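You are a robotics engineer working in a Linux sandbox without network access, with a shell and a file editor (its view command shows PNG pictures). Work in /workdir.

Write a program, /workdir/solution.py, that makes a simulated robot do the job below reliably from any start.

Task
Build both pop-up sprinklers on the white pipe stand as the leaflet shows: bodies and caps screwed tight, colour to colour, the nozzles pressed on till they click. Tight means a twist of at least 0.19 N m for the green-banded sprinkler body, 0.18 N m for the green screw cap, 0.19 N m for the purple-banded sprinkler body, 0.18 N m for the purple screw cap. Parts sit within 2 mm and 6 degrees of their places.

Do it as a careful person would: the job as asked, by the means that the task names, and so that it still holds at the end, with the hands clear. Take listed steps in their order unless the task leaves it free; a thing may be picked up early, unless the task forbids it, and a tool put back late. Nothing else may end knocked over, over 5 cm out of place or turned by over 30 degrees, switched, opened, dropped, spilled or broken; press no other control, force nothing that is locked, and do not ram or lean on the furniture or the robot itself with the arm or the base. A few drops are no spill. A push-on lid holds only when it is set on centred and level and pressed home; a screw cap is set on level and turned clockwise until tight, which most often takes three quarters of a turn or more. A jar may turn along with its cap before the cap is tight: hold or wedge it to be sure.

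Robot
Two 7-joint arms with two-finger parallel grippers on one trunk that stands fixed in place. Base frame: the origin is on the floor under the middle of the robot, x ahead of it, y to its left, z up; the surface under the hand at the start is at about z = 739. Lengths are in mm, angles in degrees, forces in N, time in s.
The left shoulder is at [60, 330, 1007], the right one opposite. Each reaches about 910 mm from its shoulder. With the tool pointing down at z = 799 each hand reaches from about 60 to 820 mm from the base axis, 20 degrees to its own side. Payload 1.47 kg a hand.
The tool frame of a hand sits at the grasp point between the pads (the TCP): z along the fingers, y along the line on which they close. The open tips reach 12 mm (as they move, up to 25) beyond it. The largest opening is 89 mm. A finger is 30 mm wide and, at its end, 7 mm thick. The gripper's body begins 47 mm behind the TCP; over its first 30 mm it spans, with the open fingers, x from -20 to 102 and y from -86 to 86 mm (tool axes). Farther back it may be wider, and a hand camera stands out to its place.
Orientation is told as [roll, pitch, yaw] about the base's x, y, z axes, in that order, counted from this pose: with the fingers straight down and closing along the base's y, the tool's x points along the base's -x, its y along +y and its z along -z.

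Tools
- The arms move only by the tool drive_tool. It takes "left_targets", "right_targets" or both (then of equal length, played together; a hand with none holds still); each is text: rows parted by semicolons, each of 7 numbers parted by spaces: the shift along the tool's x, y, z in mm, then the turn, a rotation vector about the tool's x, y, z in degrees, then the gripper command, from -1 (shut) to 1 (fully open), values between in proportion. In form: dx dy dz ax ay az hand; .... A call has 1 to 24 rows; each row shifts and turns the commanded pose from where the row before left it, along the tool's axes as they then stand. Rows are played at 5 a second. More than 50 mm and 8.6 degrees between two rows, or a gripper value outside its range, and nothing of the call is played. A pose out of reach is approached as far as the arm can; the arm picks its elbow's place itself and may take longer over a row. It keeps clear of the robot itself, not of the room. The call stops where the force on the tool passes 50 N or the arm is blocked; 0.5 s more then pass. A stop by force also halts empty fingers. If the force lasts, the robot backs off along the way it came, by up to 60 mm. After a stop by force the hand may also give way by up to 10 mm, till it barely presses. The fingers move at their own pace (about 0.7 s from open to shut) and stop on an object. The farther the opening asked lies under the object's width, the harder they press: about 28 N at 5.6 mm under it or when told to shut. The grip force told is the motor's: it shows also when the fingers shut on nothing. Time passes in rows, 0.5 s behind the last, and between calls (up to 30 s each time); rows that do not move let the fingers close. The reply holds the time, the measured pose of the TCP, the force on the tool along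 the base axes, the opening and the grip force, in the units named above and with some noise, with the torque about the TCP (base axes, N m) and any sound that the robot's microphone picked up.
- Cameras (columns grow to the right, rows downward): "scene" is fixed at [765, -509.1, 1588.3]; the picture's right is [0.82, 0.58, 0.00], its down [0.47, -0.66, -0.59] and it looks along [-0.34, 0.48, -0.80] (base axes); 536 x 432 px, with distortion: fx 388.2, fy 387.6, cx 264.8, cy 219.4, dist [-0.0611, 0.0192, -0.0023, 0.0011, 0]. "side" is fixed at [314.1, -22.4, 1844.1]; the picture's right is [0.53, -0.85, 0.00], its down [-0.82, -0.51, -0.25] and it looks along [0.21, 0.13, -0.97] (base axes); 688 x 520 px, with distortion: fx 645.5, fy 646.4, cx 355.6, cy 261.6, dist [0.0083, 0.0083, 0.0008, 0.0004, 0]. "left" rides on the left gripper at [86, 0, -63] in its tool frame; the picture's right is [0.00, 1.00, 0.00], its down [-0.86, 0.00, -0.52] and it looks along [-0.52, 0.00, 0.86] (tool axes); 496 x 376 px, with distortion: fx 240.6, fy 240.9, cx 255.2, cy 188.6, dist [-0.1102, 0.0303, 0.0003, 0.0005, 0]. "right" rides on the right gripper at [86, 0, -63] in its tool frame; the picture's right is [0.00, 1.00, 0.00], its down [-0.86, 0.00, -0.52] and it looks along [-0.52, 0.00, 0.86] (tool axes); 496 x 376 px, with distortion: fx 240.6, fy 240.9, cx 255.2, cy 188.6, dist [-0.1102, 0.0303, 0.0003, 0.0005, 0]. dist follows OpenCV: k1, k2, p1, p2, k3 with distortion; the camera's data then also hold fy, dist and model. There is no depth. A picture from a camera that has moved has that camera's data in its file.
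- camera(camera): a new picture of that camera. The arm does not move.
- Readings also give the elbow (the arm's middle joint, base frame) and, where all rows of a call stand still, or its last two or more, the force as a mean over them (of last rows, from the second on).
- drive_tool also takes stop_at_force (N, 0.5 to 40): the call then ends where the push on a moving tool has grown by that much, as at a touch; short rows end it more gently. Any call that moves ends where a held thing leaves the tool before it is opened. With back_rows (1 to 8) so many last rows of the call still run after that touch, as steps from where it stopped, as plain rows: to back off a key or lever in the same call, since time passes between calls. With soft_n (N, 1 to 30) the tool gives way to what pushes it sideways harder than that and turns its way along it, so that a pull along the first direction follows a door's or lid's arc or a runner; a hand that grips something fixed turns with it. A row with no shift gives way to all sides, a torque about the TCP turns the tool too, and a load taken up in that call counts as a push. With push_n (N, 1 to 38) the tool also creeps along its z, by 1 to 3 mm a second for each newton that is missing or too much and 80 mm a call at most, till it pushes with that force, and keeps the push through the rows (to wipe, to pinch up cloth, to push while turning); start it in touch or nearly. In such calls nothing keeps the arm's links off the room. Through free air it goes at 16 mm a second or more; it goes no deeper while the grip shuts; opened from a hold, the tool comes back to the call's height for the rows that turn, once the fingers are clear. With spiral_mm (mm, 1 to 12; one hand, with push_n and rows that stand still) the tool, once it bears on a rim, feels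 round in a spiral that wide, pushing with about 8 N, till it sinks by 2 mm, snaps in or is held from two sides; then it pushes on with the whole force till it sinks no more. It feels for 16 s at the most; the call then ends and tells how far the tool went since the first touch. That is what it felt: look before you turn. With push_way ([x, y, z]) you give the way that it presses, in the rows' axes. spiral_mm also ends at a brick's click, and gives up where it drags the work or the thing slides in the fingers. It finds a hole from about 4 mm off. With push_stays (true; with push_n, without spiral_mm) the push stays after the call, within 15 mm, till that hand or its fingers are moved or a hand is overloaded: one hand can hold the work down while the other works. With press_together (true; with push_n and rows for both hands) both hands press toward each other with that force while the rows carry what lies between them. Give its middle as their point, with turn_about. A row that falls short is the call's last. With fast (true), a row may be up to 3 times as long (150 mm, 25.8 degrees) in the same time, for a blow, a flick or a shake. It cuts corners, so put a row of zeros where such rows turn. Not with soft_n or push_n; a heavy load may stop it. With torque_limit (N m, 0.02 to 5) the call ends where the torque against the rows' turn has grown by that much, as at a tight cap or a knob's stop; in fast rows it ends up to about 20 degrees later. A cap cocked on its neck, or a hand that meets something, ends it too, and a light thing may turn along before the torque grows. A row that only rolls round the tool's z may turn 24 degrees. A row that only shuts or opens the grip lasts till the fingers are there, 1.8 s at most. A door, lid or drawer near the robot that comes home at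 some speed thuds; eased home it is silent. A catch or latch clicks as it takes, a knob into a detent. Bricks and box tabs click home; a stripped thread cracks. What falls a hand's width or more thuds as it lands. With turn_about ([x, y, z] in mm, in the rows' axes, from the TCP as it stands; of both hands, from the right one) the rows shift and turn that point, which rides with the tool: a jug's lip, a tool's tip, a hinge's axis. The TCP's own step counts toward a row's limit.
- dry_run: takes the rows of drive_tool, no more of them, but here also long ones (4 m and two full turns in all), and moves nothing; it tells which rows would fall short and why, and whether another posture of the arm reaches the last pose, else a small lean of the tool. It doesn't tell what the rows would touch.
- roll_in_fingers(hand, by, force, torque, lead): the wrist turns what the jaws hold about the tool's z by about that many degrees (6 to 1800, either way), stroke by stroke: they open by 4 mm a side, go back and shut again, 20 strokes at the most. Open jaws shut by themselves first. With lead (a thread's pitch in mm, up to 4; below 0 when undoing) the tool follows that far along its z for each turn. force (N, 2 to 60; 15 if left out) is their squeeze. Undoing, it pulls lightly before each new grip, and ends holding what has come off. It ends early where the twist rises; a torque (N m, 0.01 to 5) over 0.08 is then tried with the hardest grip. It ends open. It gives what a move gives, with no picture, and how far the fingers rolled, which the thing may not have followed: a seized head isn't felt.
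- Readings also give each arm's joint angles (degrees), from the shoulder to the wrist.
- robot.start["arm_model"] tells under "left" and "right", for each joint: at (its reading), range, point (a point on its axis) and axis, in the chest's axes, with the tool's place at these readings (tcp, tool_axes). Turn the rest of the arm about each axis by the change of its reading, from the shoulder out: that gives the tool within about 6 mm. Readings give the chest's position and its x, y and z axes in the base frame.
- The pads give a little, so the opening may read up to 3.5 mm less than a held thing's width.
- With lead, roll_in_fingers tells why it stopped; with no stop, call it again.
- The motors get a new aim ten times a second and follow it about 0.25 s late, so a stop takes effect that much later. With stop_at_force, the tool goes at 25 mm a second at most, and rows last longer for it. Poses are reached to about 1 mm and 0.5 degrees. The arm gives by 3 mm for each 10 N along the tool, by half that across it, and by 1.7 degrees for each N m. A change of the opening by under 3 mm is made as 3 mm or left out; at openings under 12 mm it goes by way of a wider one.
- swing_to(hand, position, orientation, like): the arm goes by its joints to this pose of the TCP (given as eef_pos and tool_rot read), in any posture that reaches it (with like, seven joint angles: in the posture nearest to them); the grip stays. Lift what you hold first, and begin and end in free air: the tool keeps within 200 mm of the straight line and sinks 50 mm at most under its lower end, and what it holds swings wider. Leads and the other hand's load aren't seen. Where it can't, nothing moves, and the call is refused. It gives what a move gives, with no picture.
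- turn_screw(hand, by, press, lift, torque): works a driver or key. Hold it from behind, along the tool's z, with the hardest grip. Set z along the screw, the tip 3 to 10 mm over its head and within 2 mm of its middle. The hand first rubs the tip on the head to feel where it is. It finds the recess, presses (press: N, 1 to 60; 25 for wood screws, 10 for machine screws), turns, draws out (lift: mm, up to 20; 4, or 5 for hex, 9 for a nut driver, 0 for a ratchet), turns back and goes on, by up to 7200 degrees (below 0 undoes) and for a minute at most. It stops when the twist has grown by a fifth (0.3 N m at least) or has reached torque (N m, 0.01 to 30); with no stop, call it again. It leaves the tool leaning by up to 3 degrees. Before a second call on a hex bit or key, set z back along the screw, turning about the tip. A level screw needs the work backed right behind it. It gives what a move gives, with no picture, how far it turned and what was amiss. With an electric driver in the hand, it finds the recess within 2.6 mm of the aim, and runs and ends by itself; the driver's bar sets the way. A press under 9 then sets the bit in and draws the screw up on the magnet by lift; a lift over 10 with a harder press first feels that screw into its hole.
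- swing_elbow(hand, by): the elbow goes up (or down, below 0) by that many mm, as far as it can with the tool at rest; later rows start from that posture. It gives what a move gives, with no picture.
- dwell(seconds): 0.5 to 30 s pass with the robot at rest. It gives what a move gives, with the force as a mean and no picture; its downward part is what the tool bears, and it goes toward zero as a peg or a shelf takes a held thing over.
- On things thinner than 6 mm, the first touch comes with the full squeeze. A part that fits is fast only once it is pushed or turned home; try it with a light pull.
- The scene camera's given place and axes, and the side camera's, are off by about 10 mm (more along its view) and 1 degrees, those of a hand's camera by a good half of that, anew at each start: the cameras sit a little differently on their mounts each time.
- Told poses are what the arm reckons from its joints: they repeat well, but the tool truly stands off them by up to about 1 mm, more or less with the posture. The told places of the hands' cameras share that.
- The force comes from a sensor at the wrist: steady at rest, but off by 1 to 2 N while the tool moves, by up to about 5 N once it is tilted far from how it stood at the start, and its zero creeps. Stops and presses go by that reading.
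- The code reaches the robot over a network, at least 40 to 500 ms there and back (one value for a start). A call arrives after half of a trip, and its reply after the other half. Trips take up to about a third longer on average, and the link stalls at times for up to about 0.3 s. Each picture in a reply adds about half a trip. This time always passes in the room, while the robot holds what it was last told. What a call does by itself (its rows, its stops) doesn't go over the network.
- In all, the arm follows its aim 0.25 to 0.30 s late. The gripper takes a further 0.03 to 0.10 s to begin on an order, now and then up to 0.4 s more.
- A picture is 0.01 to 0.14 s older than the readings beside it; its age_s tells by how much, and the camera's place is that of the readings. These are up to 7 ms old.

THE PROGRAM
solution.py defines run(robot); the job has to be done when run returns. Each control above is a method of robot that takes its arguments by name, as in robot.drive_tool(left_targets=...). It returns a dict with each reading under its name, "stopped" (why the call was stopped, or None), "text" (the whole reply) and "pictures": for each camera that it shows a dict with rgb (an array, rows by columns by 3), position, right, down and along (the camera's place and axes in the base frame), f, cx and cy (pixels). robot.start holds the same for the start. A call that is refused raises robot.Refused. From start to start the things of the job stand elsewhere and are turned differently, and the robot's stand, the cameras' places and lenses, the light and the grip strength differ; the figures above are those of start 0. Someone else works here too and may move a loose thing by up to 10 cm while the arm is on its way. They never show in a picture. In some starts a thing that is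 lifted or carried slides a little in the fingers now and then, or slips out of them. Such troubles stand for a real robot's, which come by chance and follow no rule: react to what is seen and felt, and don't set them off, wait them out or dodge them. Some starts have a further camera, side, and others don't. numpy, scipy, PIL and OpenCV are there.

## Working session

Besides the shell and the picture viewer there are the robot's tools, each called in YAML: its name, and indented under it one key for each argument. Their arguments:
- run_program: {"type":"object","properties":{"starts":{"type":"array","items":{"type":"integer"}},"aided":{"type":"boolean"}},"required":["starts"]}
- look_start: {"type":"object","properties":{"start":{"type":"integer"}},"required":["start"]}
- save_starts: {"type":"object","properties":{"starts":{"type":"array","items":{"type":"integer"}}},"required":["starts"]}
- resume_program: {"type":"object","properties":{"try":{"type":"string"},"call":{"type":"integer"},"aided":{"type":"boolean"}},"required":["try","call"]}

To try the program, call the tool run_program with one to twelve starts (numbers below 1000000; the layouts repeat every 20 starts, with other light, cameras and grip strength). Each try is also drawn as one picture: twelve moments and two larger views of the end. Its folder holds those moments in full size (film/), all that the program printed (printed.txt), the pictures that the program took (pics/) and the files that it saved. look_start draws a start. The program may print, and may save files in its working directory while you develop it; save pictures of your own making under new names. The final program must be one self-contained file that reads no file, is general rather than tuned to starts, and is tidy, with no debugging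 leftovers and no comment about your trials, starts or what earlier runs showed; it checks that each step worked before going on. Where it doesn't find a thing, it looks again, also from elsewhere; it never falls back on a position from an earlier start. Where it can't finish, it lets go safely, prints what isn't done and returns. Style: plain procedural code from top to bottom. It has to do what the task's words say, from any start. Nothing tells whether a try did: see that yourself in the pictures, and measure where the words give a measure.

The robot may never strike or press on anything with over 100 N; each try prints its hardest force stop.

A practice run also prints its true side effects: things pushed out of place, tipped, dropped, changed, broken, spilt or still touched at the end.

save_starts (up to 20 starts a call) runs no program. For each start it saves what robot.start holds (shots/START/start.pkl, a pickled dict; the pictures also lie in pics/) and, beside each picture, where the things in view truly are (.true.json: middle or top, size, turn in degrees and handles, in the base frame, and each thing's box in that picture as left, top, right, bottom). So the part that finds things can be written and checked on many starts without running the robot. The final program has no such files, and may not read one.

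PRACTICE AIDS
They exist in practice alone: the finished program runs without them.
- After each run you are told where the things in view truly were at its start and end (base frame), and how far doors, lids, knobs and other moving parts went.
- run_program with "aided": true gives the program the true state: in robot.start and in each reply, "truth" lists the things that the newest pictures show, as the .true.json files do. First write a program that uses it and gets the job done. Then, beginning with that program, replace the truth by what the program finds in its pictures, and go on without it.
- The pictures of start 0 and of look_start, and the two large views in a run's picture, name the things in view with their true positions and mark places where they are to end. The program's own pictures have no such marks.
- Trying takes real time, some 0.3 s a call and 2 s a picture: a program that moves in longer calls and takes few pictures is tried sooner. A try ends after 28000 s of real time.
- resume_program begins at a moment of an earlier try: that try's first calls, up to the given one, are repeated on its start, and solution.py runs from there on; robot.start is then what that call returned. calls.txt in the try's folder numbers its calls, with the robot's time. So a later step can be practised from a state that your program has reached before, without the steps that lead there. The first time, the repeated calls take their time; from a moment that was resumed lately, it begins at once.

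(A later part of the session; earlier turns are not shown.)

```bash
cd /workdir && wc -l src/* && cat build.sh && cat src/a_head.py src/b_model.py
```

```text
   31 src/a_head.py
  146 src/b_model.py
  276 src/c_motion.py
  193 src/d_vision.py
  154 src/e_search.py
  179 src/f_survey.py
  142 src/g_plan.py
  314 src/h_work.py
   38 src/z_dev.py
 1473 total
#!/bin/bash
cd /workdir
if [ "$1" = final ]; then cat src/[a-y]_*.py | grep -v '#DEV' > solution.py; else cat src/[a-z]_*.py $1 > solution.py; fi
python3 -c "import solution" && wc -l solution.py
"""Builds the two pop-up sprinklers on the pipe stand.

Lengths are in mm, angles in degrees, forces in N and torques in N m.  A hand's pose is the
vector [x, y, z, yaw, lean, tilt]: yaw is where its camera side points, tilt lifts that side,
and lean tips the line on which the fingers close.  A part's pose is its foot and its axis.
"""
from contextlib import suppress
from functools import cache, partial
from itertools import product
from types import SimpleNamespace

import cv2
import numpy as np
from numpy.linalg import norm
from scipy import ndimage
from scipy.spatial import KDTree
from scipy.spatial.transform import Rotation

HANDS = ('left', 'right')
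SIDE = {'left': 1, 'right': -1}
SHOULDER = {hand: np.array([60., 330. * SIDE[hand], 1007.]) for hand in HANDS}
PARKED = {hand: np.array([380., 560 * SIDE[hand], 1080, 35 * SIDE[hand], 0, 0]) for hand in HANDS}
WRIST = np.array([-76, 0, 246.8])
WIDE_OPEN = 88.7
UP = np.array([0., 0., 1.])

world = SimpleNamespace()


class Retry(Exception):
    """Things are not as expected, so the step has to begin again."""


# ---------------------------------------------------------------- the kit

# The parts of a sprinkler in the leaflet's order, and how high over the table their feet come to sit.
SEATS = {'post': 0, 'body': 42, 'stem': 58, 'spring': 61.5, 'seal': 121, 'cap': 118, 'filter': 136.5, 'nozzle': 150.4}
STEPS = list(SEATS)[1:]
TALLER = {'green': 0, 'purple': 35}


# Every part is a stack of tubes: (outer radius, bore radius, from, to, colour).
def body_tubes(length, colour):
    return [(18.2, 10.4, 0, 20, 'dark'), (18.2, 0, 20, 44, colour), (18.2, 0, 44, length - 10, 'dark'),
            (17.85, 16.25, length - 10, length, 'dark')]


def stem_tubes(length):
    return [(15, 0, 1, 3, 'grey'), (8.3, 0, 3, length - 7, 'grey'), (7, 4.8, length - 7, length, 'grey')]


def spring_tubes(length):
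    return [(11.2, 9.4, 0, 1, 'wire'), (11.2, 0, 1, length - 1, 'wire'), (11.2, 9.4, length - 1, length, 'wire')]


def cap_tubes(colour):
    return [(22.75, 19, 0.5, 15.8, colour), (21.06, 12.53, 17.9, 18, colour)]


def nozzle_tubes(colour):
    return [(10.45, 7.3, 0, 15.6, colour), (9.5, 2.25, 16.9, 17, colour)]


SEAL_TUBES = [(15.5, 8.9, 0, 6, 'light'), (18, 0, 6, 8, 'light'), (12, 8.9, 8, 14, 'light')]
FILTER_TUBES = [(4.3, 0, 2, 20.5, 'wire'), (6.7, 3.15, 20.5, 22, 'white')]

# The stand as rods (foot, axis, tubes) about the middle between its posts.
POSTS = {'green': -60., 'purple': 60.}
CROSS_PIPE = [(16, 0, -82, -58, 'dark'), (13.4, 0, -58, -26, 'light'), (16.3, 0, -26, 26, 'light'),
              (13.4, 0, 26, 58, 'light'), (16, 0, 58, 82, 'dark')]
MAIN_PIPE = [(16.3, 0, -86, -36, 'light'), (13.4, 0, -36, 36, 'light'), (16.3, 0, 36, 86, 'light')]
PIPES = [((0, 0, 16.4), (1, 0, 0), MAIN_PIPE), ((-115, 0, 16.4), (0, 1, 0), CROSS_PIPE),
         ((115, 0, 16.4), (0, 1, 0), CROSS_PIPE + [(7.5, 0, 82, 112, 'yellow')])]
HOLDER_RODS = [((-30, 0, 12), UP, [(8, 0, 0, 26, 'wood')]), ((30, 0, 12), UP, [(9, 5, 0, 12, 'grey')]),
               *[((0, y, 12), (1, 0, 0), [(0, 0, -60, 0, 'wood'), (0, 0, 0, 60, 'wood')]) for y in (-25, 25)],
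               *[((x, 0, 12), (0, 1, 0), [(0, 0, -25, 25, 'wood')]) for x in (-60, 60)]]


def post_tubes(colour):
    return [(17, 0, 34, 42, colour), (9.86, 0, 42, 50.8, 'grey'), (8, 6.08, 52.9, 53, 'grey')]


# Edges of a finger that its camera sees, from the pad's face and the tip: start, end, sample count.
FINGER_EDGES = [((13, 2.5, 1), (13, 6, 1), 5), ((16.24, 6.8, -4), (16.24, 6.8, -14), 8),
                ((9, 0, -1.43), (-9, 0, -1.43), 10), ((-14.08, 0, -7), (-14.08, 0, -28), 14),
                ((7, 8.8, -10.38), (7, 11.5, -10.38), 3), ((8.06, 13.85, -18), (8.06, 13.85, -33), 10)]
# A camera's mount, found from these sharp edges, is corrected by this for the rounding of the real ones.
ROUNDED_EDGES = (0, 0.63, -0.25, 0.35, 0, 0)


def rod_patches(rods):
    """Points just under the outer skin of the tubes, with their colour."""
    patches = []
    for foot, axis, tubes in rods:
        for radius, _, low, high, colour in tubes:
            ring = spin('z', np.arange(0, 360, 30))[:, :, 0] * (radius - 1.5)
            rings = [ring + height * UP for height in np.arange(high, low, -6)
                     if not any(other[0] > radius and other[2] < height < other[3] for other in tubes)]
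            if radius and colour and rings:
                patches.append((np.vstack(rings) @ frame_along(axis).T + foot, colour))
    return patches


def sheet(width, front, back):
    """Points of a rectangle whose front and back edges are given as (y, z)."""
    across, along = grid(0.5, 1 / int(6 + width / 20), 2).T
    return np.c_[across * width, np.outer(0.5 - along, front) + np.outer(0.5 + along, back)]


def border(width, front, back):
    """Points along the sides and the front of a level rectangle."""
    corners = [(-width / 2, back, 0), (-width / 2, front, 0), (width / 2, front, 0), (width / 2, back, 0)]
    return np.vstack([np.linspace(start, end, 100) for start, end in zip(corners, corners[1:])])


def make_kind(name, rods=(), sheets=(), **more):
    patches = rod_patches(rods) + list(sheets)
    return SimpleNamespace(**{'name': name, 'role': name.split()[-1], 'rods': rods, 'patches': patches,
                              'bulk': np.vstack([points for points, _ in patches]), 'rests': [(0, 0)],
                              'yaws': range(0, 360, 4), 'around': None, 'unlike': 'any', **more})


def part_kind(name, tubes, hold):
    """A part that is gripped at the height hold.

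    Its rests, as height of the foot and pitch of the axis, are upright, lying, and on a holder or upside down.
    """
    profile = np.array([(radius, height) for radius, _, low, high, _ in tubes for height in (low, high)])
    radius, length = profile.max(0)
    pitches = np.radians(np.arange(90, 100))
    feet = (profile @ [np.sin(pitches), -np.cos(pitches)]).max(0)
    lying = np.argmin(feet + length / 2 * np.cos(pitches))
    rests = [(0, 0), (feet[lying], 90 + lying), (12, 0) if 'spring' in name else (length, 180)]
    return make_kind(name, [((0, 0, 0), UP, tubes)], tubes=tubes, radius=radius, length=length, hold=hold, rests=rests)


def make_kit():
    """For each colour, the kinds of its parts by their role."""
    shared, kit = [part_kind('seal', SEAL_TUBES, 14.3), part_kind('filter', FILTER_TUBES, 20)], {}
    for colour, size, tip in (('green', 'short', 'yellow'), ('purple', 'tall', 'red')):
        extra = TALLER[colour]
        kinds = [part_kind('post', post_tubes(colour), 0),
                 part_kind(f'{colour} body', body_tubes(85 + extra, colour), 65.5 + extra),
                 part_kind(f'{size} stem', stem_tubes(99 + extra), 85.5 + extra),
                 part_kind(f'{size} spring', spring_tubes(59.5 + extra), 55 + extra),
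                 part_kind(f'{colour} cap', cap_tubes(colour), 8.5),
                 part_kind(f'{tip} nozzle', nozzle_tubes(tip), 9.5)]
        kit[colour] = {kind.role: kind for kind in kinds + shared}
    return kit


def make_props():
    on_top, off_top = (np.vstack([border(1400 - 2 * way * gap, way * gap, 300) for gap in (4, 15, 40)]) for way in (1, -1))
    return SimpleNamespace(
        table=make_kind('table', sheets=[(on_top, 'bare')], around=off_top, unlike='bare', yaws=np.arange(-115, -65, 0.5)),
        leaflet=make_kind('leaflet', sheets=[(sheet(410, (5, 6), (40, 55)), 'light')],
                          bulk=sheet(430, (-2, 0), (193, 270)), around=border(440, -7, 0), yaws=range(-140, -40)),
        holder=make_kind('holder', HOLDER_RODS, [(sheet(110, (-20, 12), (20, 12)), 'wood')],
                         around=np.r_[border(140, -35, 35), border(140, 35, -35)], unlike='wood'))


def seat(colour, role):
    return SEATS[role] + TALLER[colour] * (SEATS[role] > 100)


def stack(colour, shown=SEATS):
    """The tubes of a post and of the parts on it; those not shown have no colour and only hide the others."""
    return [(outer, inner, low + seat(colour, role), high + seat(colour, role), role in shown and tint)
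            for role in world.fitted[colour] for outer, inner, low, high, tint in world.kit[colour][role].tubes]


def stack_height(colour):
    return max(tube[3] for tube in stack(colour))


def stand_kind():
    return make_kind('stand', PIPES + [((x, 0, 0), UP, stack(colour)) for colour, x in POSTS.items()])
```

```bash
cd /workdir && cat src/c_motion.py
```

```text
# ---------------------------------------------------------------- reach and clearance

def wrap(angle):
    return (angle + 180) % 360 - 180


def heading(vector):
    return np.degrees(np.arctan2(vector[1], vector[0]))


def spin(axis, angle):
    """Rotation matrices about the x, y or z axis."""
    return Rotation.from_rotvec(np.multiply.outer(np.radians(angle), np.eye(3)['xyz'.index(axis)])).as_matrix()


def axes(pose):
    return Rotation.from_euler('ZXY', [pose[3], pose[4], -pose[5]], degrees=True).as_matrix() * [1, -1, -1]


def shifted(pose, shift):
    return pose + np.r_[shift, 0, 0, 0]


def reading(hand, name):
    return np.array(world.readings[f'{hand}_{name}'], float)


def hand_pose(hand):
    told = Rotation.from_euler('xyz', reading(hand, 'tool_rot'), degrees=True).as_matrix()
    angles = Rotation.from_matrix(told * [-1, -1, 1]).as_euler('ZXY', degrees=True)
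    return np.r_[reading(hand, 'eef_pos'), angles * [1, 1, -1]]


def opening_of(hand):
    return float(reading(hand, 'gripper_width'))


def to_polar(hand, pose):
    """A pose as the shoulder sees it: distance, bearing, height, yaw from that bearing, lean, tilt."""
    away = pose[:2] - SHOULDER[hand][:2]
    return np.r_[norm(away), heading(away), pose[2], wrap(pose[3] - heading(away)), pose[4:]]


def from_polar(hand, polar):
    place = SHOULDER[hand] + polar[0] * spin('z', polar[1])[:, 0]
    return np.r_[place[:2], polar[2], polar[1] + polar[3], polar[4:]]


def posture(hand, pose):
    """Joint angles with the elbow up and no joint near its limit, or None if there are none."""
    roll = to_polar(hand, pose)[3]
    q7 = np.tile(np.arange(-72, 73, 3.) - roll, 2)
    branch = np.repeat([1, -1], len(q7) // 2)
    wrist = (axes(pose) * [-1, -1, 1]) @ spin('z', -q7)
    span = pose[:3] - wrist @ WRIST - SHOULDER[hand]
    bend = ((span ** 2).sum(1) - 297.67 ** 2 - 351.16 ** 2) / (2 * 297.67 * 351.16)
    q4 = 22.91 + np.degrees(np.arccos(np.clip(bend, -1, 1)))
    in_forearm = spin('y', -q4) @ [52.5, 0, 293] + [-77.5, 0, 342.5]
    in_wrist = np.einsum('nij,ni->nj', wrist, span)
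    flex = in_forearm[:, 2] / np.hypot(in_wrist[:, 0], in_wrist[:, 2])
    q6 = wrap(heading([in_wrist[:, 2], -in_wrist[:, 0]]) + branch * np.degrees(np.arccos(np.clip(flex, -1, 1))))
    forearm = wrist @ spin('y', -q6)
    q5 = wrap(180 * (in_forearm[:, 0] < 0) - heading(np.einsum('nij,ni->jn', forearm, span)))
    upper = forearm @ spin('z', -q5) @ spin('y', -q4)
    sign = np.where(upper[:, 2, 0] <= 0, 1, -1)
    q2 = sign * np.degrees(np.arccos(np.clip(upper[:, 2, 2], -1, 1)))
    joints = np.c_[heading(sign * upper[:, :2, 2].T), q2, heading(sign * upper[:, 2, :2].T * [[-1], [1]]), q4, q5, q6, q7]
    elbow_drop = abs(upper[:, 2, 1])
    fine = ((abs(flex) < 1) & (elbow_drop < 0.5) & (q4 > 36) & (q4 < 166)
            & (abs(q5) < 110) & (q6 > -60) & (q6 < 165) & (abs(q7) < 163))
    if abs(roll) > 166 or not fine.any():
        return None
    best = joints[fine][np.argmin((elbow_drop + abs(q5) / 300)[fine])]
    best[::2] *= -SIDE[hand]
    return best


def tip_length(opening):
    """How far the finger tips reach beyond the TCP."""
    return np.sqrt(55 ** 2 - (opening / 2 - 8.9) ** 2) - 30.04


def hand_boxes(opening):
    """Low and high corners of boxes around one half of the hand, in its own axes, finger first."""
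    pad, tip = opening / 2, tip_length(opening)
    return np.array([[[-15, pad, tip - 12], [16.5, pad + 7.5, tip + 1]],
                     [[-15, pad, tip - 58], [16.5, pad + 15, tip - 10]],
                     [[-20, 0, -80], [20, pad + 42, tip - 57]],
                     [[-40, 0, -175], [40, 66, -74]],
                     [[20, 0, -110], [103, 22, -47]],
                     [[-55, 0, -300], [55, 55, -175]]])


def ground_gaps(pose, opening):
    """Height of each of the hand's boxes over the table."""
    rise = axes(pose)[2]
    rise[1] = -abs(rise[1])
    return pose[2] + (hand_boxes(opening) * rise).min(1).sum(1) - world.table


def clearance(pose, opening, obstacles, load=None):
    """Least distance from the hand, and from the part that it carries, to the obstacle points."""
    local = (obstacles - pose[:3]) @ axes(pose)
    local = local[(abs(local - [0, 0, -90]) < [170, 140, 260]).all(1)]
    boxes = hand_boxes(opening)
    folded = np.c_[local[:, 0], abs(local[:, 1]), local[:, 2]][:, None]
    beyond = np.maximum(boxes[:, 0] - folded, folded - boxes[:, 1])
    gap = (norm(np.maximum(beyond, 0), axis=2) + np.minimum(beyond.max(2), 0)).min(initial=40)
    if load is not None:
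        along = (local - load.foot) @ load.turn[:, 2]
        aside = norm(np.cross(local - load.foot, load.turn[:, 2]), axis=1) - load.kind.radius
        past = np.maximum(-along, along - load.kind.length)
        gap = np.hypot(np.maximum(aside, 0), np.maximum(past, 0)).min(initial=gap)
    return min(gap, ground_gaps(pose, opening)[2:].min())


def room(hand, pose, opening, obstacles, load=None):
    """The clearance of the hand and the wrist; far below zero where the arm cannot or must not go."""
    joints = posture(hand, pose)
    if joints is None or SIDE[hand] * pose[1] < -280:
        return -99
    wrist = pose[:3] - (axes(pose) * [-1, -1, 1]) @ spin('z', SIDE[hand] * joints[6]) @ WRIST
    around = min(norm(obstacles - wrist, axis=1).min(initial=200), wrist[2] - world.table) - 60
    return min(clearance(pose, opening, obstacles, load), around)


def sweep(hand, start, end):
    """Poses, a row apart, that lead round the shoulder from one polar pose to another."""
    change = abs(end - start)
    way = norm([change[0], np.radians(change[1]) * max(start[0], end[0]), change[2]])
    turn = abs((end - start)[[1, 3]].sum()) + change[4:].sum()
    return [from_polar(hand, polar) for polar in np.linspace(start, end, int(max(way / 35, turn / 8.3)) + 2)]


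def raised(hand, polar, height, level):
    """That polar pose lifted to a height, pointing down if asked, and drawn in as far as the reach needs."""
    polar = np.r_[polar[:2], max(polar[2], height), polar[3], polar[4:] * (not level)]
    for distance in np.linspace(polar[0], 470, 16):
        polar[0] = distance
        if posture(hand, from_polar(hand, polar)) is not None:
            break
    return polar


def safe_height(load):
    """How high the TCP goes for the fingers and their load to pass over all parts, wherever these stand."""
    tallest = max(135, *map(stack_height, POSTS))
    return world.table + tallest + 20 + max(25, norm(load.foot) if load else 0)


def access(hand, pose, opening, obstacles, load=None):
    """The least room at a pose and on the way down to it."""
    least, end = room(hand, pose, opening, obstacles, load), to_polar(hand, pose)
    if least < 0:
        return least
    way = sweep(hand, raised(hand, end, safe_height(load), False), end)[:-1]
    return min(least, *(room(hand, step, opening, obstacles, load) for step in way))


def route(hand, goal):
    """The ends of the legs of the lowest way up, across and down that keeps clear of everything known."""
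    obstacles, options = obstacle_points(), []
    start, end = to_polar(hand, hand_pose(hand)), to_polar(hand, goal)
    for height in safe_height(world.load) + np.arange(0, 200, 30):
        corners = [raised(hand, start, height, False), raised(hand, start, height, True),
                   raised(hand, end, height, True), raised(hand, end, height, False), end]
        spare = min(clearance(pose, opening_of(hand), obstacles, world.load) - 18
                    for pair in zip(corners, corners[1:4]) for pose in sweep(hand, *pair))
        options.append((spare, corners))
        if spare >= 0:
            break
    return max(options, key=lambda option: option[0])[1]


# ---------------------------------------------------------------- moving

def drive(hand, poses, **options):
    """Plays one row for each step from pose to pose, beginning where the hand stands; tells if they were cut short."""
    command = np.clip(2 * world.opening[hand] / WIDE_OPEN - 1, -1, 1)
    rows = []
    for before, after in zip(poses, poses[1:]):
        turn = Rotation.from_matrix(axes(before).T @ axes(after)).as_rotvec(degrees=True)
        row = np.r_[(after - before)[:3] @ axes(before), turn, command]
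        rows.append(' '.join(f'{value:.3f}' for value in row))
    for first in range(0, len(rows), 24):
        reply = world.robot.drive_tool(**{f'{hand}_targets': ';'.join(rows[first:first + 24])}, **options)
        world.readings.update(reply)
        world.clicked |= 'snap' in reply['text'] or 'click' in reply['text']
        dev_drive(hand, reply, options)  #DEV
        check_hold()
        if reply['stopped']:
            return True
    return False


def check_hold():
    if world.load and opening_of(world.load.hand) < world.load.width - 5:
        name, world.load, world.doubt = world.load.kind.name, None, True
        raise Retry(f'the {name} has left the fingers')


def move(hand, goal, step=30, **options):
    """Goes to a near pose in a straight line."""
    start = hand_pose(hand)
    change = np.r_[goal[:3] - start[:3], wrap(goal[3:] - start[3:])]
    count = int(max(norm(change[:3]) / step, abs(change[3:]).sum() / 8)) + 1
    return drive(hand, np.linspace(start, start + change, count + 1), **options)


def nudge(hand, shift, step=30):
    move(hand, shifted(hand_pose(hand), shift), step)


def tare(hand):
    world.tare = [reading(hand, 'ft_force'), reading(hand, 'ft_torque')] @ axes(hand_pose(hand))


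def felt(hand):
    """The force and the torque on the tool since it was tared."""
    return [reading(hand, 'ft_force'), reading(hand, 'ft_torque')] - world.tare @ axes(hand_pose(hand)).T


def settle(hand, goal, tolerance):
    """Takes out what the finger tips, or the foot of their load, miss a pose by, unless they touch something."""
    point = world.load.foot if world.load else 20 * UP
    for _ in range(8):
        here = hand_pose(hand)
        miss = (goal - here)[:3] + (axes(goal) - axes(here)) @ point
        if norm(miss * [1, 1, 0.6]) < tolerance or norm(felt(hand)[0]) > 3:
            break
        nudge(hand, 0.6 * miss)


def grip(hand, opening):
    world.opening[hand] = min(opening, WIDE_OPEN)
    drive(hand, [hand_pose(hand)] * 2)
    return opening_of(hand)


def swing(hand, goal):
    """Goes to a pose in free air by the joints, which also brings the arm into its usual posture."""
    angles = Rotation.from_matrix(axes(goal) * [-1, 1, -1]).as_euler('xyz', degrees=True)
    joints = posture(hand, goal)
    if joints is not None:
        with suppress(world.robot.Refused):
            world.readings.update(world.robot.swing_to(hand=hand, position=goal[:3].tolist(),
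                                                       orientation=angles.tolist(), like=joints.tolist()))
    check_hold()
    return arrived(hand, goal)


def arrived(hand, goal):
    miss = hand_pose(hand) - goal
    return norm(miss[:3]) < 6 and norm(wrap(miss[3:])) < 3


def follow_route(hand, goal):
    for corner in route(hand, goal):
        pose = from_polar(hand, corner)
        if not arrived(hand, pose):
            drive(hand, sweep(hand, to_polar(hand, hand_pose(hand)), corner))
        if not arrived(hand, pose): log('FELL SHORT', hand, pose.round(), hand_pose(hand).round(), reading(hand, 'joint angles'), world.readings['stopped'])  #DEV
        if not arrived(hand, pose) and not swing(hand, pose):
            raise Retry(f'the {hand} arm did not get there')


def park(hand):
    if not arrived(hand, PARKED[hand]):
        follow_route(hand, PARKED[hand])


def travel(hand, goal):
    """Takes the hand to any pose, after the other one has gone aside."""
    park(HANDS[hand == 'left'])
    follow_route(hand, goal)
```

```bash
cd /workdir && cat src/d_vision.py src/e_search.py
```

```text
# ---------------------------------------------------------------- cameras and outlines

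def make_view(hand, shot):
    return SimpleNamespace(hand=hand, image=shot['rgb'].astype(np.float32), place=np.array(shot['position']),
                           turn=np.c_[shot['right'], shot['down'], shot['along']], lens=shot['dist'],
                           focal=np.array([shot['f'], shot['fy']]), middle=np.array([shot['cx'], shot['cy']]),
                           pose=hand_pose(hand), opening=opening_of(hand),
                           free=np.ones(shot['rgb'].shape[:2], np.uint8), colours=None)


def take_view(hand):
    world.readings.update(world.robot.dwell(seconds=0.5))
    check_hold()
    reply = world.robot.camera(camera=hand)
    dev_view(hand, reply)  #DEV
    return make_view(hand, reply['pictures'][hand])


def eye(view):
    return view.place + view.turn @ world.mount[view.hand][:3]


def project(view, points, mount=None):
    """Pixels of points in the base frame; mount is the camera's shift and turn from its told place."""
    mount = world.mount[view.hand] if mount is None else mount
    seen = ((points - view.place) @ view.turn - mount[:3]) @ cv2.Rodrigues(np.radians(mount[3:]))[0]
    flat = seen[..., :2] / np.maximum(seen[..., 2:], 5)
    k1, k2, p1, p2, k3 = view.lens
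    square = np.minimum(flat[..., :1] ** 2 + flat[..., 1:] ** 2, 3)
    stretch = 1 + square * (k1 + square * (k2 + square * k3)) + 2 * flat @ [[p2], [p1]]
    return (flat * stretch + square * [p2, p1]) * view.focal + view.middle


def cover(view, points):
    """Marks the pixels behind a convex body as hidden."""
    hull = cv2.convexHull(project(view, points).round().astype(np.int32))
    cv2.fillConvexPoly(view.free, hull, 0)
    cv2.polylines(view.free, [hull], True, 0, 5)


def cover_fingers(view):
    for box, side in product(hand_boxes(view.opening)[:3], (1, -1)):
        box = np.maximum(box, [-99, view.opening / 2, -99])
        cover(view, np.array(list(product(*box.T))) * [1, side, 1] @ axes(view.pose).T + view.pose[:3])
    view.free[:3] = view.free[-45:] = view.free[:, :3] = view.free[:, -3:] = 0
    return view


def lookup(image, pixels):
    index = np.clip(pixels + 0.5, 0, [image.shape[1] - 1, image.shape[0] - 1]).astype(int)
    return image[index[..., 1], index[..., 0]]


def frame_along(axis):
    """A rotation whose z is that axis and whose y is level."""
    return spin('z', heading(axis)) @ spin('y', np.degrees(np.arccos(np.clip(axis[2], -1, 1))))


def rod_outline(tubes, viewer):
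    """Points and tangents of the rims and flanks of a stack of tubes that the viewer can see."""
    ring = spin('z', np.arange(3.75, 360, 7.5))
    points, tangents = [], []
    for outer, inner, low, high, _ in filter(lambda tube: tube[4], tubes):
        for radius, height in product({outer, inner} - {0}, (low, high)):
            points.append(ring[:, :, 0] * radius + height * UP)
            tangents.append(ring[:, :, 1])
        spread = np.degrees(np.arccos(outer / max(norm(viewer[:2]), outer)))
        heights = np.linspace(low, high, int(min(high - low, 20)) + 2)[1:-1, None]
        for flank in spin('z', heading(viewer) + np.array([spread, -spread]))[:, :, 0]:
            points.append(flank * outer + heights * UP)
            tangents.append(np.ones_like(heights) * UP)
    points, tangents = np.vstack(points), np.vstack(tangents)
    rays = viewer - points
    run = (rays[:, :2] ** 2).sum(1) + 1e-9
    nearest = -(points * rays)[:, :2].sum(1) / run
    visible = np.ones(len(points), bool)
    for outer, _, low, high, _ in tubes:
        half = np.sqrt(np.maximum(nearest ** 2 - ((points[:, :2] ** 2).sum(1) - (0.99 * outer) ** 2) / run, 0))
        slab = np.sort(([low + 0.04, high - 0.04] - points[:, 2:]) / (rays[:, 2:] + 1e-9))
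        visible &= np.minimum(nearest + half, slab[:, 1]) <= np.maximum(np.maximum(nearest - half, slab[:, 0]), 0)
    return points[visible], tangents[visible]


def outline(rods, viewer):
    pieces = []
    for foot, axis, tubes in rods:
        turn = frame_along(axis)
        points, tangents = rod_outline(tubes, (viewer - foot) @ turn)
        pieces.append([points @ turn.T + foot, tangents @ turn.T])
    return np.concatenate(pieces, axis=1)


def finger_outline(opening):
    pieces = []
    for (start, end, count), side in product(FINGER_EDGES[:6 if opening < 55 else 4], (1, -1)):
        points = (np.linspace(start, end, count) + [0, opening / 2, tip_length(opening)]) * [1, side, 1]
        pieces.append([points, np.gradient(points, axis=0)])
    return np.concatenate(pieces, axis=1)


def nearest_edges(view, pixels, normals, reach):
    """How far along each normal the likeliest edge lies, and how strong it is."""
    steps = np.arange(-reach - 1.5, reach + 1.51, 0.5)
    profile = 0
    for aside in (-1, 0, 1):
        line = (pixels + aside * normals[:, ::-1] * [-1, 1])[:, None] + steps[:, None] * normals[:, None]
        profile += cv2.remap(view.image, line.astype(np.float32), None, cv2.INTER_CUBIC, borderMode=cv2.BORDER_REPLICATE)
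    slope = norm(profile[:, 3:] - profile[:, :-3], axis=2) / 7.8
    before, here, after, steps = slope[:, :-2], slope[:, 1:-1], slope[:, 2:], steps[2:-3] + 0.25
    merit = (here >= before) * (here > after) * (here > 2) * np.sqrt(here) * np.exp(-(steps / reach) ** 2)
    best = np.arange(len(pixels)), merit.argmax(1)
    between = 0.25 * (before - after)[best] / np.minimum((before - 2 * here + after)[best], -1e-6)
    return steps[best[1]] + np.clip(between, -0.25, 0.25), here[best] * (merit[best] > 0)


def edge_normals(view, points, tangents, mount=None):
    along = project(view, points + 0.1 * tangents, mount) - project(view, points, mount)
    return along[:, ::-1] * [1, -1] / (norm(along, axis=1, keepdims=True) + 1e-12)


def edge_votes(view, points, tangents, shifts):
    """How well an outline lies on the picture's edges at each of many shifts."""
    rise, run = np.gradient(cv2.GaussianBlur(np.sqrt(view.image), (0, 0), 1.2), axis=(0, 1))
    normals, votes = edge_normals(view, points, tangents), np.zeros(len(shifts))
    for point, normal in zip(points, normals):
        if lookup(view.free, project(view, point)):
            pixels = project(view, point + shifts)
            votes += np.sqrt(norm(lookup(run, pixels) * normal[0] + lookup(rise, pixels) * normal[1], axis=1))
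    return votes


def grid(half, step, size):
    """Points round zero, a step apart, in so many dimensions."""
    return np.array(list(product(np.arange(-half, half + step / 2, step), repeat=size)))


def fit(sightings, start, spread, reaches):
    """Changes the values till the outlines lie on the edges in the pictures.

    A sighting is a view, a function that gives an outline as a viewer sees it, and a function that
    turns the values into that outline's turn and origin and the camera's mount.  Returns the
    values and, for each sighting, the share of its outline that lies on an edge.
    """
    def pixels_of(view, place, points, values):
        turn, origin, mount = place(values)
        return project(view, points @ turn.T + origin, mount)

    start, spread = np.array(start, float), np.array(spread, float)
    values, nudges = start.copy(), np.eye(len(start)) * 0.01
    for reach in reaches:
        slopes, misses, weights, support = [np.zeros((0, len(start)))], [[]], [[]], []
        for view, shape, place in sightings:
            turn, origin, mount = place(values)
            points, tangents = shape((eye(view) - origin) @ turn)
            pixels = pixels_of(view, place, points, values)
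            free = lookup(view.free, pixels) > 0
            if free.sum() < max(12, 0.25 * len(free)):
                support.append(np.nan)
                continue
            points, pixels = points[free], pixels[free]
            normals = edge_normals(view, points @ turn.T + origin, tangents[free] @ turn.T, mount)
            miss, strength = nearest_edges(view, pixels, normals, reach)
            slopes.append(np.transpose([((pixels_of(view, place, points, values + nudge) - pixels) * normals).sum(1)
                                        for nudge in nudges]) / 0.01)
            misses.append(miss)
            weights.append(np.minimum(strength / 10, 1))
            support.append(np.mean(np.minimum(strength / 5, 1) * (abs(miss) < 0.8)))
        slopes, misses, weights = np.vstack(slopes), np.concatenate(misses), np.concatenate(weights)
        change = np.zeros(len(start))
        for _ in range(6):
            trust = slopes.T * weights ** 2 / (1 + ((misses - slopes @ change) / (0.22 * reach)) ** 2)
            change = np.linalg.solve(trust @ slopes + np.diag(spread ** -2), trust @ misses + (start - values) / spread ** 2)
        values += change
    return values, np.array(support)


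def finger_sighting(view):
    shape = finger_outline(view.opening)
    view.free[:3] = view.free[-3:] = view.free[:, :3] = view.free[:, -3:] = 0
    return view, lambda viewer: shape, lambda mount: (axes(view.pose), view.pose[:3], mount)


def mount_from_fingers(views):
    """Where a hand's camera sits on its mount, from the fingers that it sees, and how well they fit."""
    sightings, shifts, votes = [finger_sighting(view) for view in views], grid(21, 1.5, 3) * [1, 1, 1.5], 0
    for view in views:
        points, tangents = finger_outline(view.opening) @ axes(view.pose).T
        votes += edge_votes(view, points + view.pose[:3], tangents, -shifts @ view.turn.T)
    fits = [fit(sightings, np.r_[shift, 0, 0, 0], [10, 10, 20, 1, 1, 1], (5, 4, 3, 2, 2))
            for shift in shifts[np.argsort(-votes)[:8]]]
    mount, support = max(fits, key=lambda result: result[1].mean())
    return mount + ROUNDED_EDGES, support.mean()


# ---------------------------------------------------------------- finding things by colour

CELL, CORNER, CELLS = 3, np.array([120, -840]), np.array([360, 560])
COLOURS = ('green', 'purple', 'red', 'yellow', 'white', 'dark', 'grey', 'wood', 'wire', 'light', 'any', 'bare')


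def ramp(values, start, end):
    return np.clip((values - start) / (end - start), 0, 1)


def tones(view):
    """Brightness, redness and blueness of each pixel, as logarithms."""
    return np.log(view.image + 8) @ np.float32([[1 / 3, 1, 0], [1 / 3, -1, -1], [1 / 3, 0, 1]])


def table_tone(views):
    points = np.c_[grid(1, 0.05, 2) * [120, 450] + [510, 0], np.full(41 ** 2, world.table)]
    return np.median(np.vstack([lookup(tones(view), project(view, points))[lookup(view.free, project(view, points)) > 0]
                                for view in views]), axis=0)


def colours_of(view):
    """How much each pixel looks like each colour, judged against the table round it; last, if it is seen at all."""
    if view.colours is None:
        tone, ground = tones(view), world.tone[view.hand]
        small = cv2.resize(tone, None, fx=0.25, fy=0.25, interpolation=cv2.INTER_AREA)
        for width in (1.5, 1, 1):
            alike = np.exp(-(((small - ground) / [0.2, 0.05, 0.08] / width) ** 2).sum(2))
            alike *= cv2.resize(view.free, alike.shape[::-1])
            sums = cv2.GaussianBlur(np.dstack([alike[..., None] * small + ground / 30, alike + 1 / 30]), (0, 0), 8)
            ground = sums[..., :3] / sums[..., 3:]
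        level, red, blue = np.moveaxis(tone - cv2.resize(ground, tone.shape[1::-1]), 2, 0)
        green, purple = ramp(-red, 0.25, 0.4), ramp(blue + np.minimum(red, 0.1), 0.25, 0.4)
        scarlet, yellow = ramp(red - blue.clip(0), 0.22, 0.4), ramp(-blue, 0.28, 0.42) * (1 - green)
        wood = ramp(red - blue, 0.03, 0.1) * (1 - scarlet)
        plain = ramp(blue - red, 0.07, 0.2) * (1 - green) * (1 - purple)
        grain = cv2.GaussianBlur(abs(level - cv2.GaussianBlur(level, (0, 0), 1.5)), (0, 0), 1.5)
        dark = ramp(-level, 0.4, 0.7) * (1 - green) * (1 - wood)
        grey, light = plain * ramp(-level, 0, 0.2) * ramp(level, -1.2, -0.8), plain * ramp(level, -0.35, 0)
        wire = ramp(blue - red, 0.02, 0.12) * ramp(grain, 0.01, 0.04) * (1 - green) * (1 - purple)
        white = ramp(blue - red, 0.05, 0.15) * ramp(level, 0.05, 0.22) * (1 - purple)
        anything = np.minimum(plain + dark + green + purple + scarlet + yellow, 1)
        view.colours = np.dstack([green, purple, scarlet, yellow, white, dark, grey, np.maximum(wood, wire), wire, light,
                                  anything, 1 - anything, np.ones_like(level)]).astype(np.float32) * view.free[..., None]
    return view.colours


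def colour_layer(views, height):
    """The colours that the views agree on, for each cell of a level plane over the table."""
    coarse = np.dstack(np.indices(CELLS // 8) * 8 + 3.5) * CELL + CORNER
    coarse = np.dstack([coarse, np.full(CELLS // 8, world.table + height)])
    total = sum(cv2.remap(colours_of(view), cv2.resize(np.float32(project(view, coarse)), CELLS[::-1].tolist()),
                          None, cv2.INTER_LINEAR) for view in views)
    return np.uint8(250 * np.moveaxis(total[..., :-1] / np.maximum(total[..., -1:], 1.5), 2, 0)).copy()


def probes(kind, height, pitch):
    """Points, colours and weights: points on a resting thing count for it, points round it against it."""
    points = np.vstack([points for points, _ in kind.patches]) @ spin('y', pitch).T + height * UP
    colours = np.concatenate([[COLOURS.index(colour)] * len(points) for points, colour in kind.patches])
    around = kind.around
    if around is None:
        flat = points * [1, 1, 0]
        around = (flat[:, None] + 8 * spin('z', np.arange(0, 360, 45))[:, :, 0]).reshape(-1, 3)
        around = around[KDTree(np.unique(np.r_[flat, flat / 2], axis=0)).query(around)[0] > 7.3]
        around[:, 2] = max(points[:, 2].max() - 25, 0) * (kind.role in SEATS)
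    inner, outer = (np.random.default_rng(0).permutation(len(some))[:120] for some in (points, around))
    weights = np.bincount(colours[inner])[colours[inner]] ** -0.5
    return (np.r_[points[inner], around[outer]], np.r_[colours[inner], [COLOURS.index(kind.unlike)] * len(outer)],
            np.r_[weights / weights.sum(), np.full(len(outer), -1 / len(outer))])


def search(kind, rest, layer, vacant, count=1):
    """The best matches for a kind of thing in one of its ways to rest; they differ in yaw or, if it is round, in place."""
    def best(seeds, steps):
        scores = sum(weight / 250 * cells.take(seeds + step, mode='clip') for cells, step, weight in zip(maps, steps, weights))
        return seeds[scores.argmax()], scores.max()

    points, colours, weights = probes(kind, *rest)
    maps = [(layer(4 * round(point[2] / 4))[colour] * (vacant | (weight < 0))).ravel()
            for point, colour, weight in zip(points, colours, weights)]
    anchor = np.lexsort((norm(points, axis=1), colours, weights < 0))[0]
    is_round = kind.role in SEATS and rest[1] % 180 == 0
    yaws = [0] * count if is_round else kind.yaws
    seeds = np.flatnonzero(ndimage.maximum_filter(maps[anchor].reshape(CELLS), 25 if is_round else 3) > 80)
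    seeds = np.random.default_rng(0).permutation(seeds)[:500000 // len(yaws)]
    found, near = [], np.int_(grid(6, 1, 2)) @ [CELLS[1], 1]
    for yaw in yaws:
        steps = np.rint((points - points[anchor]) @ spin('z', yaw).T / CELL).astype(int) @ [CELLS[1], 1, 0]
        seed, score = best(best(np.r_[0, seeds], steps)[0] + near, steps)
        place = np.array(divmod(seed, CELLS[1])) * CELL + CORNER - (spin('z', yaw) @ points[anchor])[:2]
        found.append(SimpleNamespace(kind=kind, foot=np.r_[place, world.table + rest[0]],
                                     turn=spin('z', yaw) @ spin('y', rest[1]), rest=rest, score=score))
        if is_round:
            seeds = np.setdiff1d(seeds, seed + np.add.outer(near, near))
    return [max(some, key=lambda thing: thing.score) for some in np.array_split(found, count)]


def placed(thing, points):
    return np.array(points) @ thing.turn.T + thing.foot


def skin(thing):
    return placed(thing, thing.kind.bulk)


def changed(thing, **changes):
    return SimpleNamespace(**{**vars(thing), **changes})


def footprint(points):
    """The cells under a convex body."""
    cells = np.int32(np.rint((points[:, :2] - CORNER) / CELL))[:, ::-1]
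    return cv2.fillConvexPoly(np.zeros(CELLS, np.uint8), cv2.convexHull(cells.copy()), 1) > 0


def vacant_cells(things):
    """The cells of the table top that these things leave free."""
    taken = np.any([footprint(placed(thing, points)) for thing in things for points, _ in thing.kind.patches], axis=0)
    return world.top & ~world.clutter & ~ndimage.maximum_filter(taken, 5)


def refined(thing, views, spread=(3, 3, 0.3, 0.01, 0.01, 3), reaches=(3, 2, 1.5, 1.5)):
    """The thing, shifted and turned till its outline lies on the edges in the views."""
    def place(values):
        return cv2.Rodrigues(np.radians(values[3:]))[0] @ thing.turn, thing.foot + values[:3], None

    values, support = fit([(view, partial(outline, thing.kind.rods), place) for view in views], np.zeros(6), spread, reaches)
    turn, foot, _ = place(values)
    return changed(thing, foot=foot, turn=turn, support=np.nansum(support) / max(np.isfinite(support).sum(), 1))


def likeness(thing, view):
    """How far a thing's picture has its colours, and how far the rim round it is covered; nan if it is out of sight."""
    labels, colours = np.full_like(view.free, 255), colours_of(view)
    free = colours[..., -1] > 0
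    patches = [(placed(thing, points), colour) for points, colour in thing.kind.patches]
    if np.mean(lookup(free, project(view, skin(thing)))) < 0.4:
        return np.nan, np.nan
    for points, colour in sorted(patches, key=lambda patch: -norm(patch[0].mean(0) - eye(view))):
        cv2.fillConvexPoly(labels, cv2.convexHull(np.int32(project(view, points).round())), COLOURS.index(colour))
    inside = [colours[(labels == colour) & free, colour] for colour in np.unique(labels[free])[:-1]]
    away = cv2.distanceTransform(np.uint8(labels == 255), cv2.DIST_L2, 3) * norm(patches[0][0][0] - eye(view)) / view.focal[0]
    rim = colours[(away > 6) & (away < 11) & free, COLOURS.index(thing.kind.unlike)]
    return np.average([some.mean() for some in inside], weights=[len(some) ** 0.5 for some in inside]), rim.mean()


def rated(thing, views, spread=(3, 3, 0.3, 0.01, 0.01, 3)):
    """The thing, refined, with its merit by its edges and its colours."""
    thing = refined(thing, views, spread, (6, 4, 3, 2, 1.5))
    shares = np.array([likeness(thing, view) for view in views]) @ [1, -1]
    return changed(thing, merit=thing.support + 0.05 * upright(thing) + np.nansum(shares) / max(np.isfinite(shares).sum(), 1))
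```

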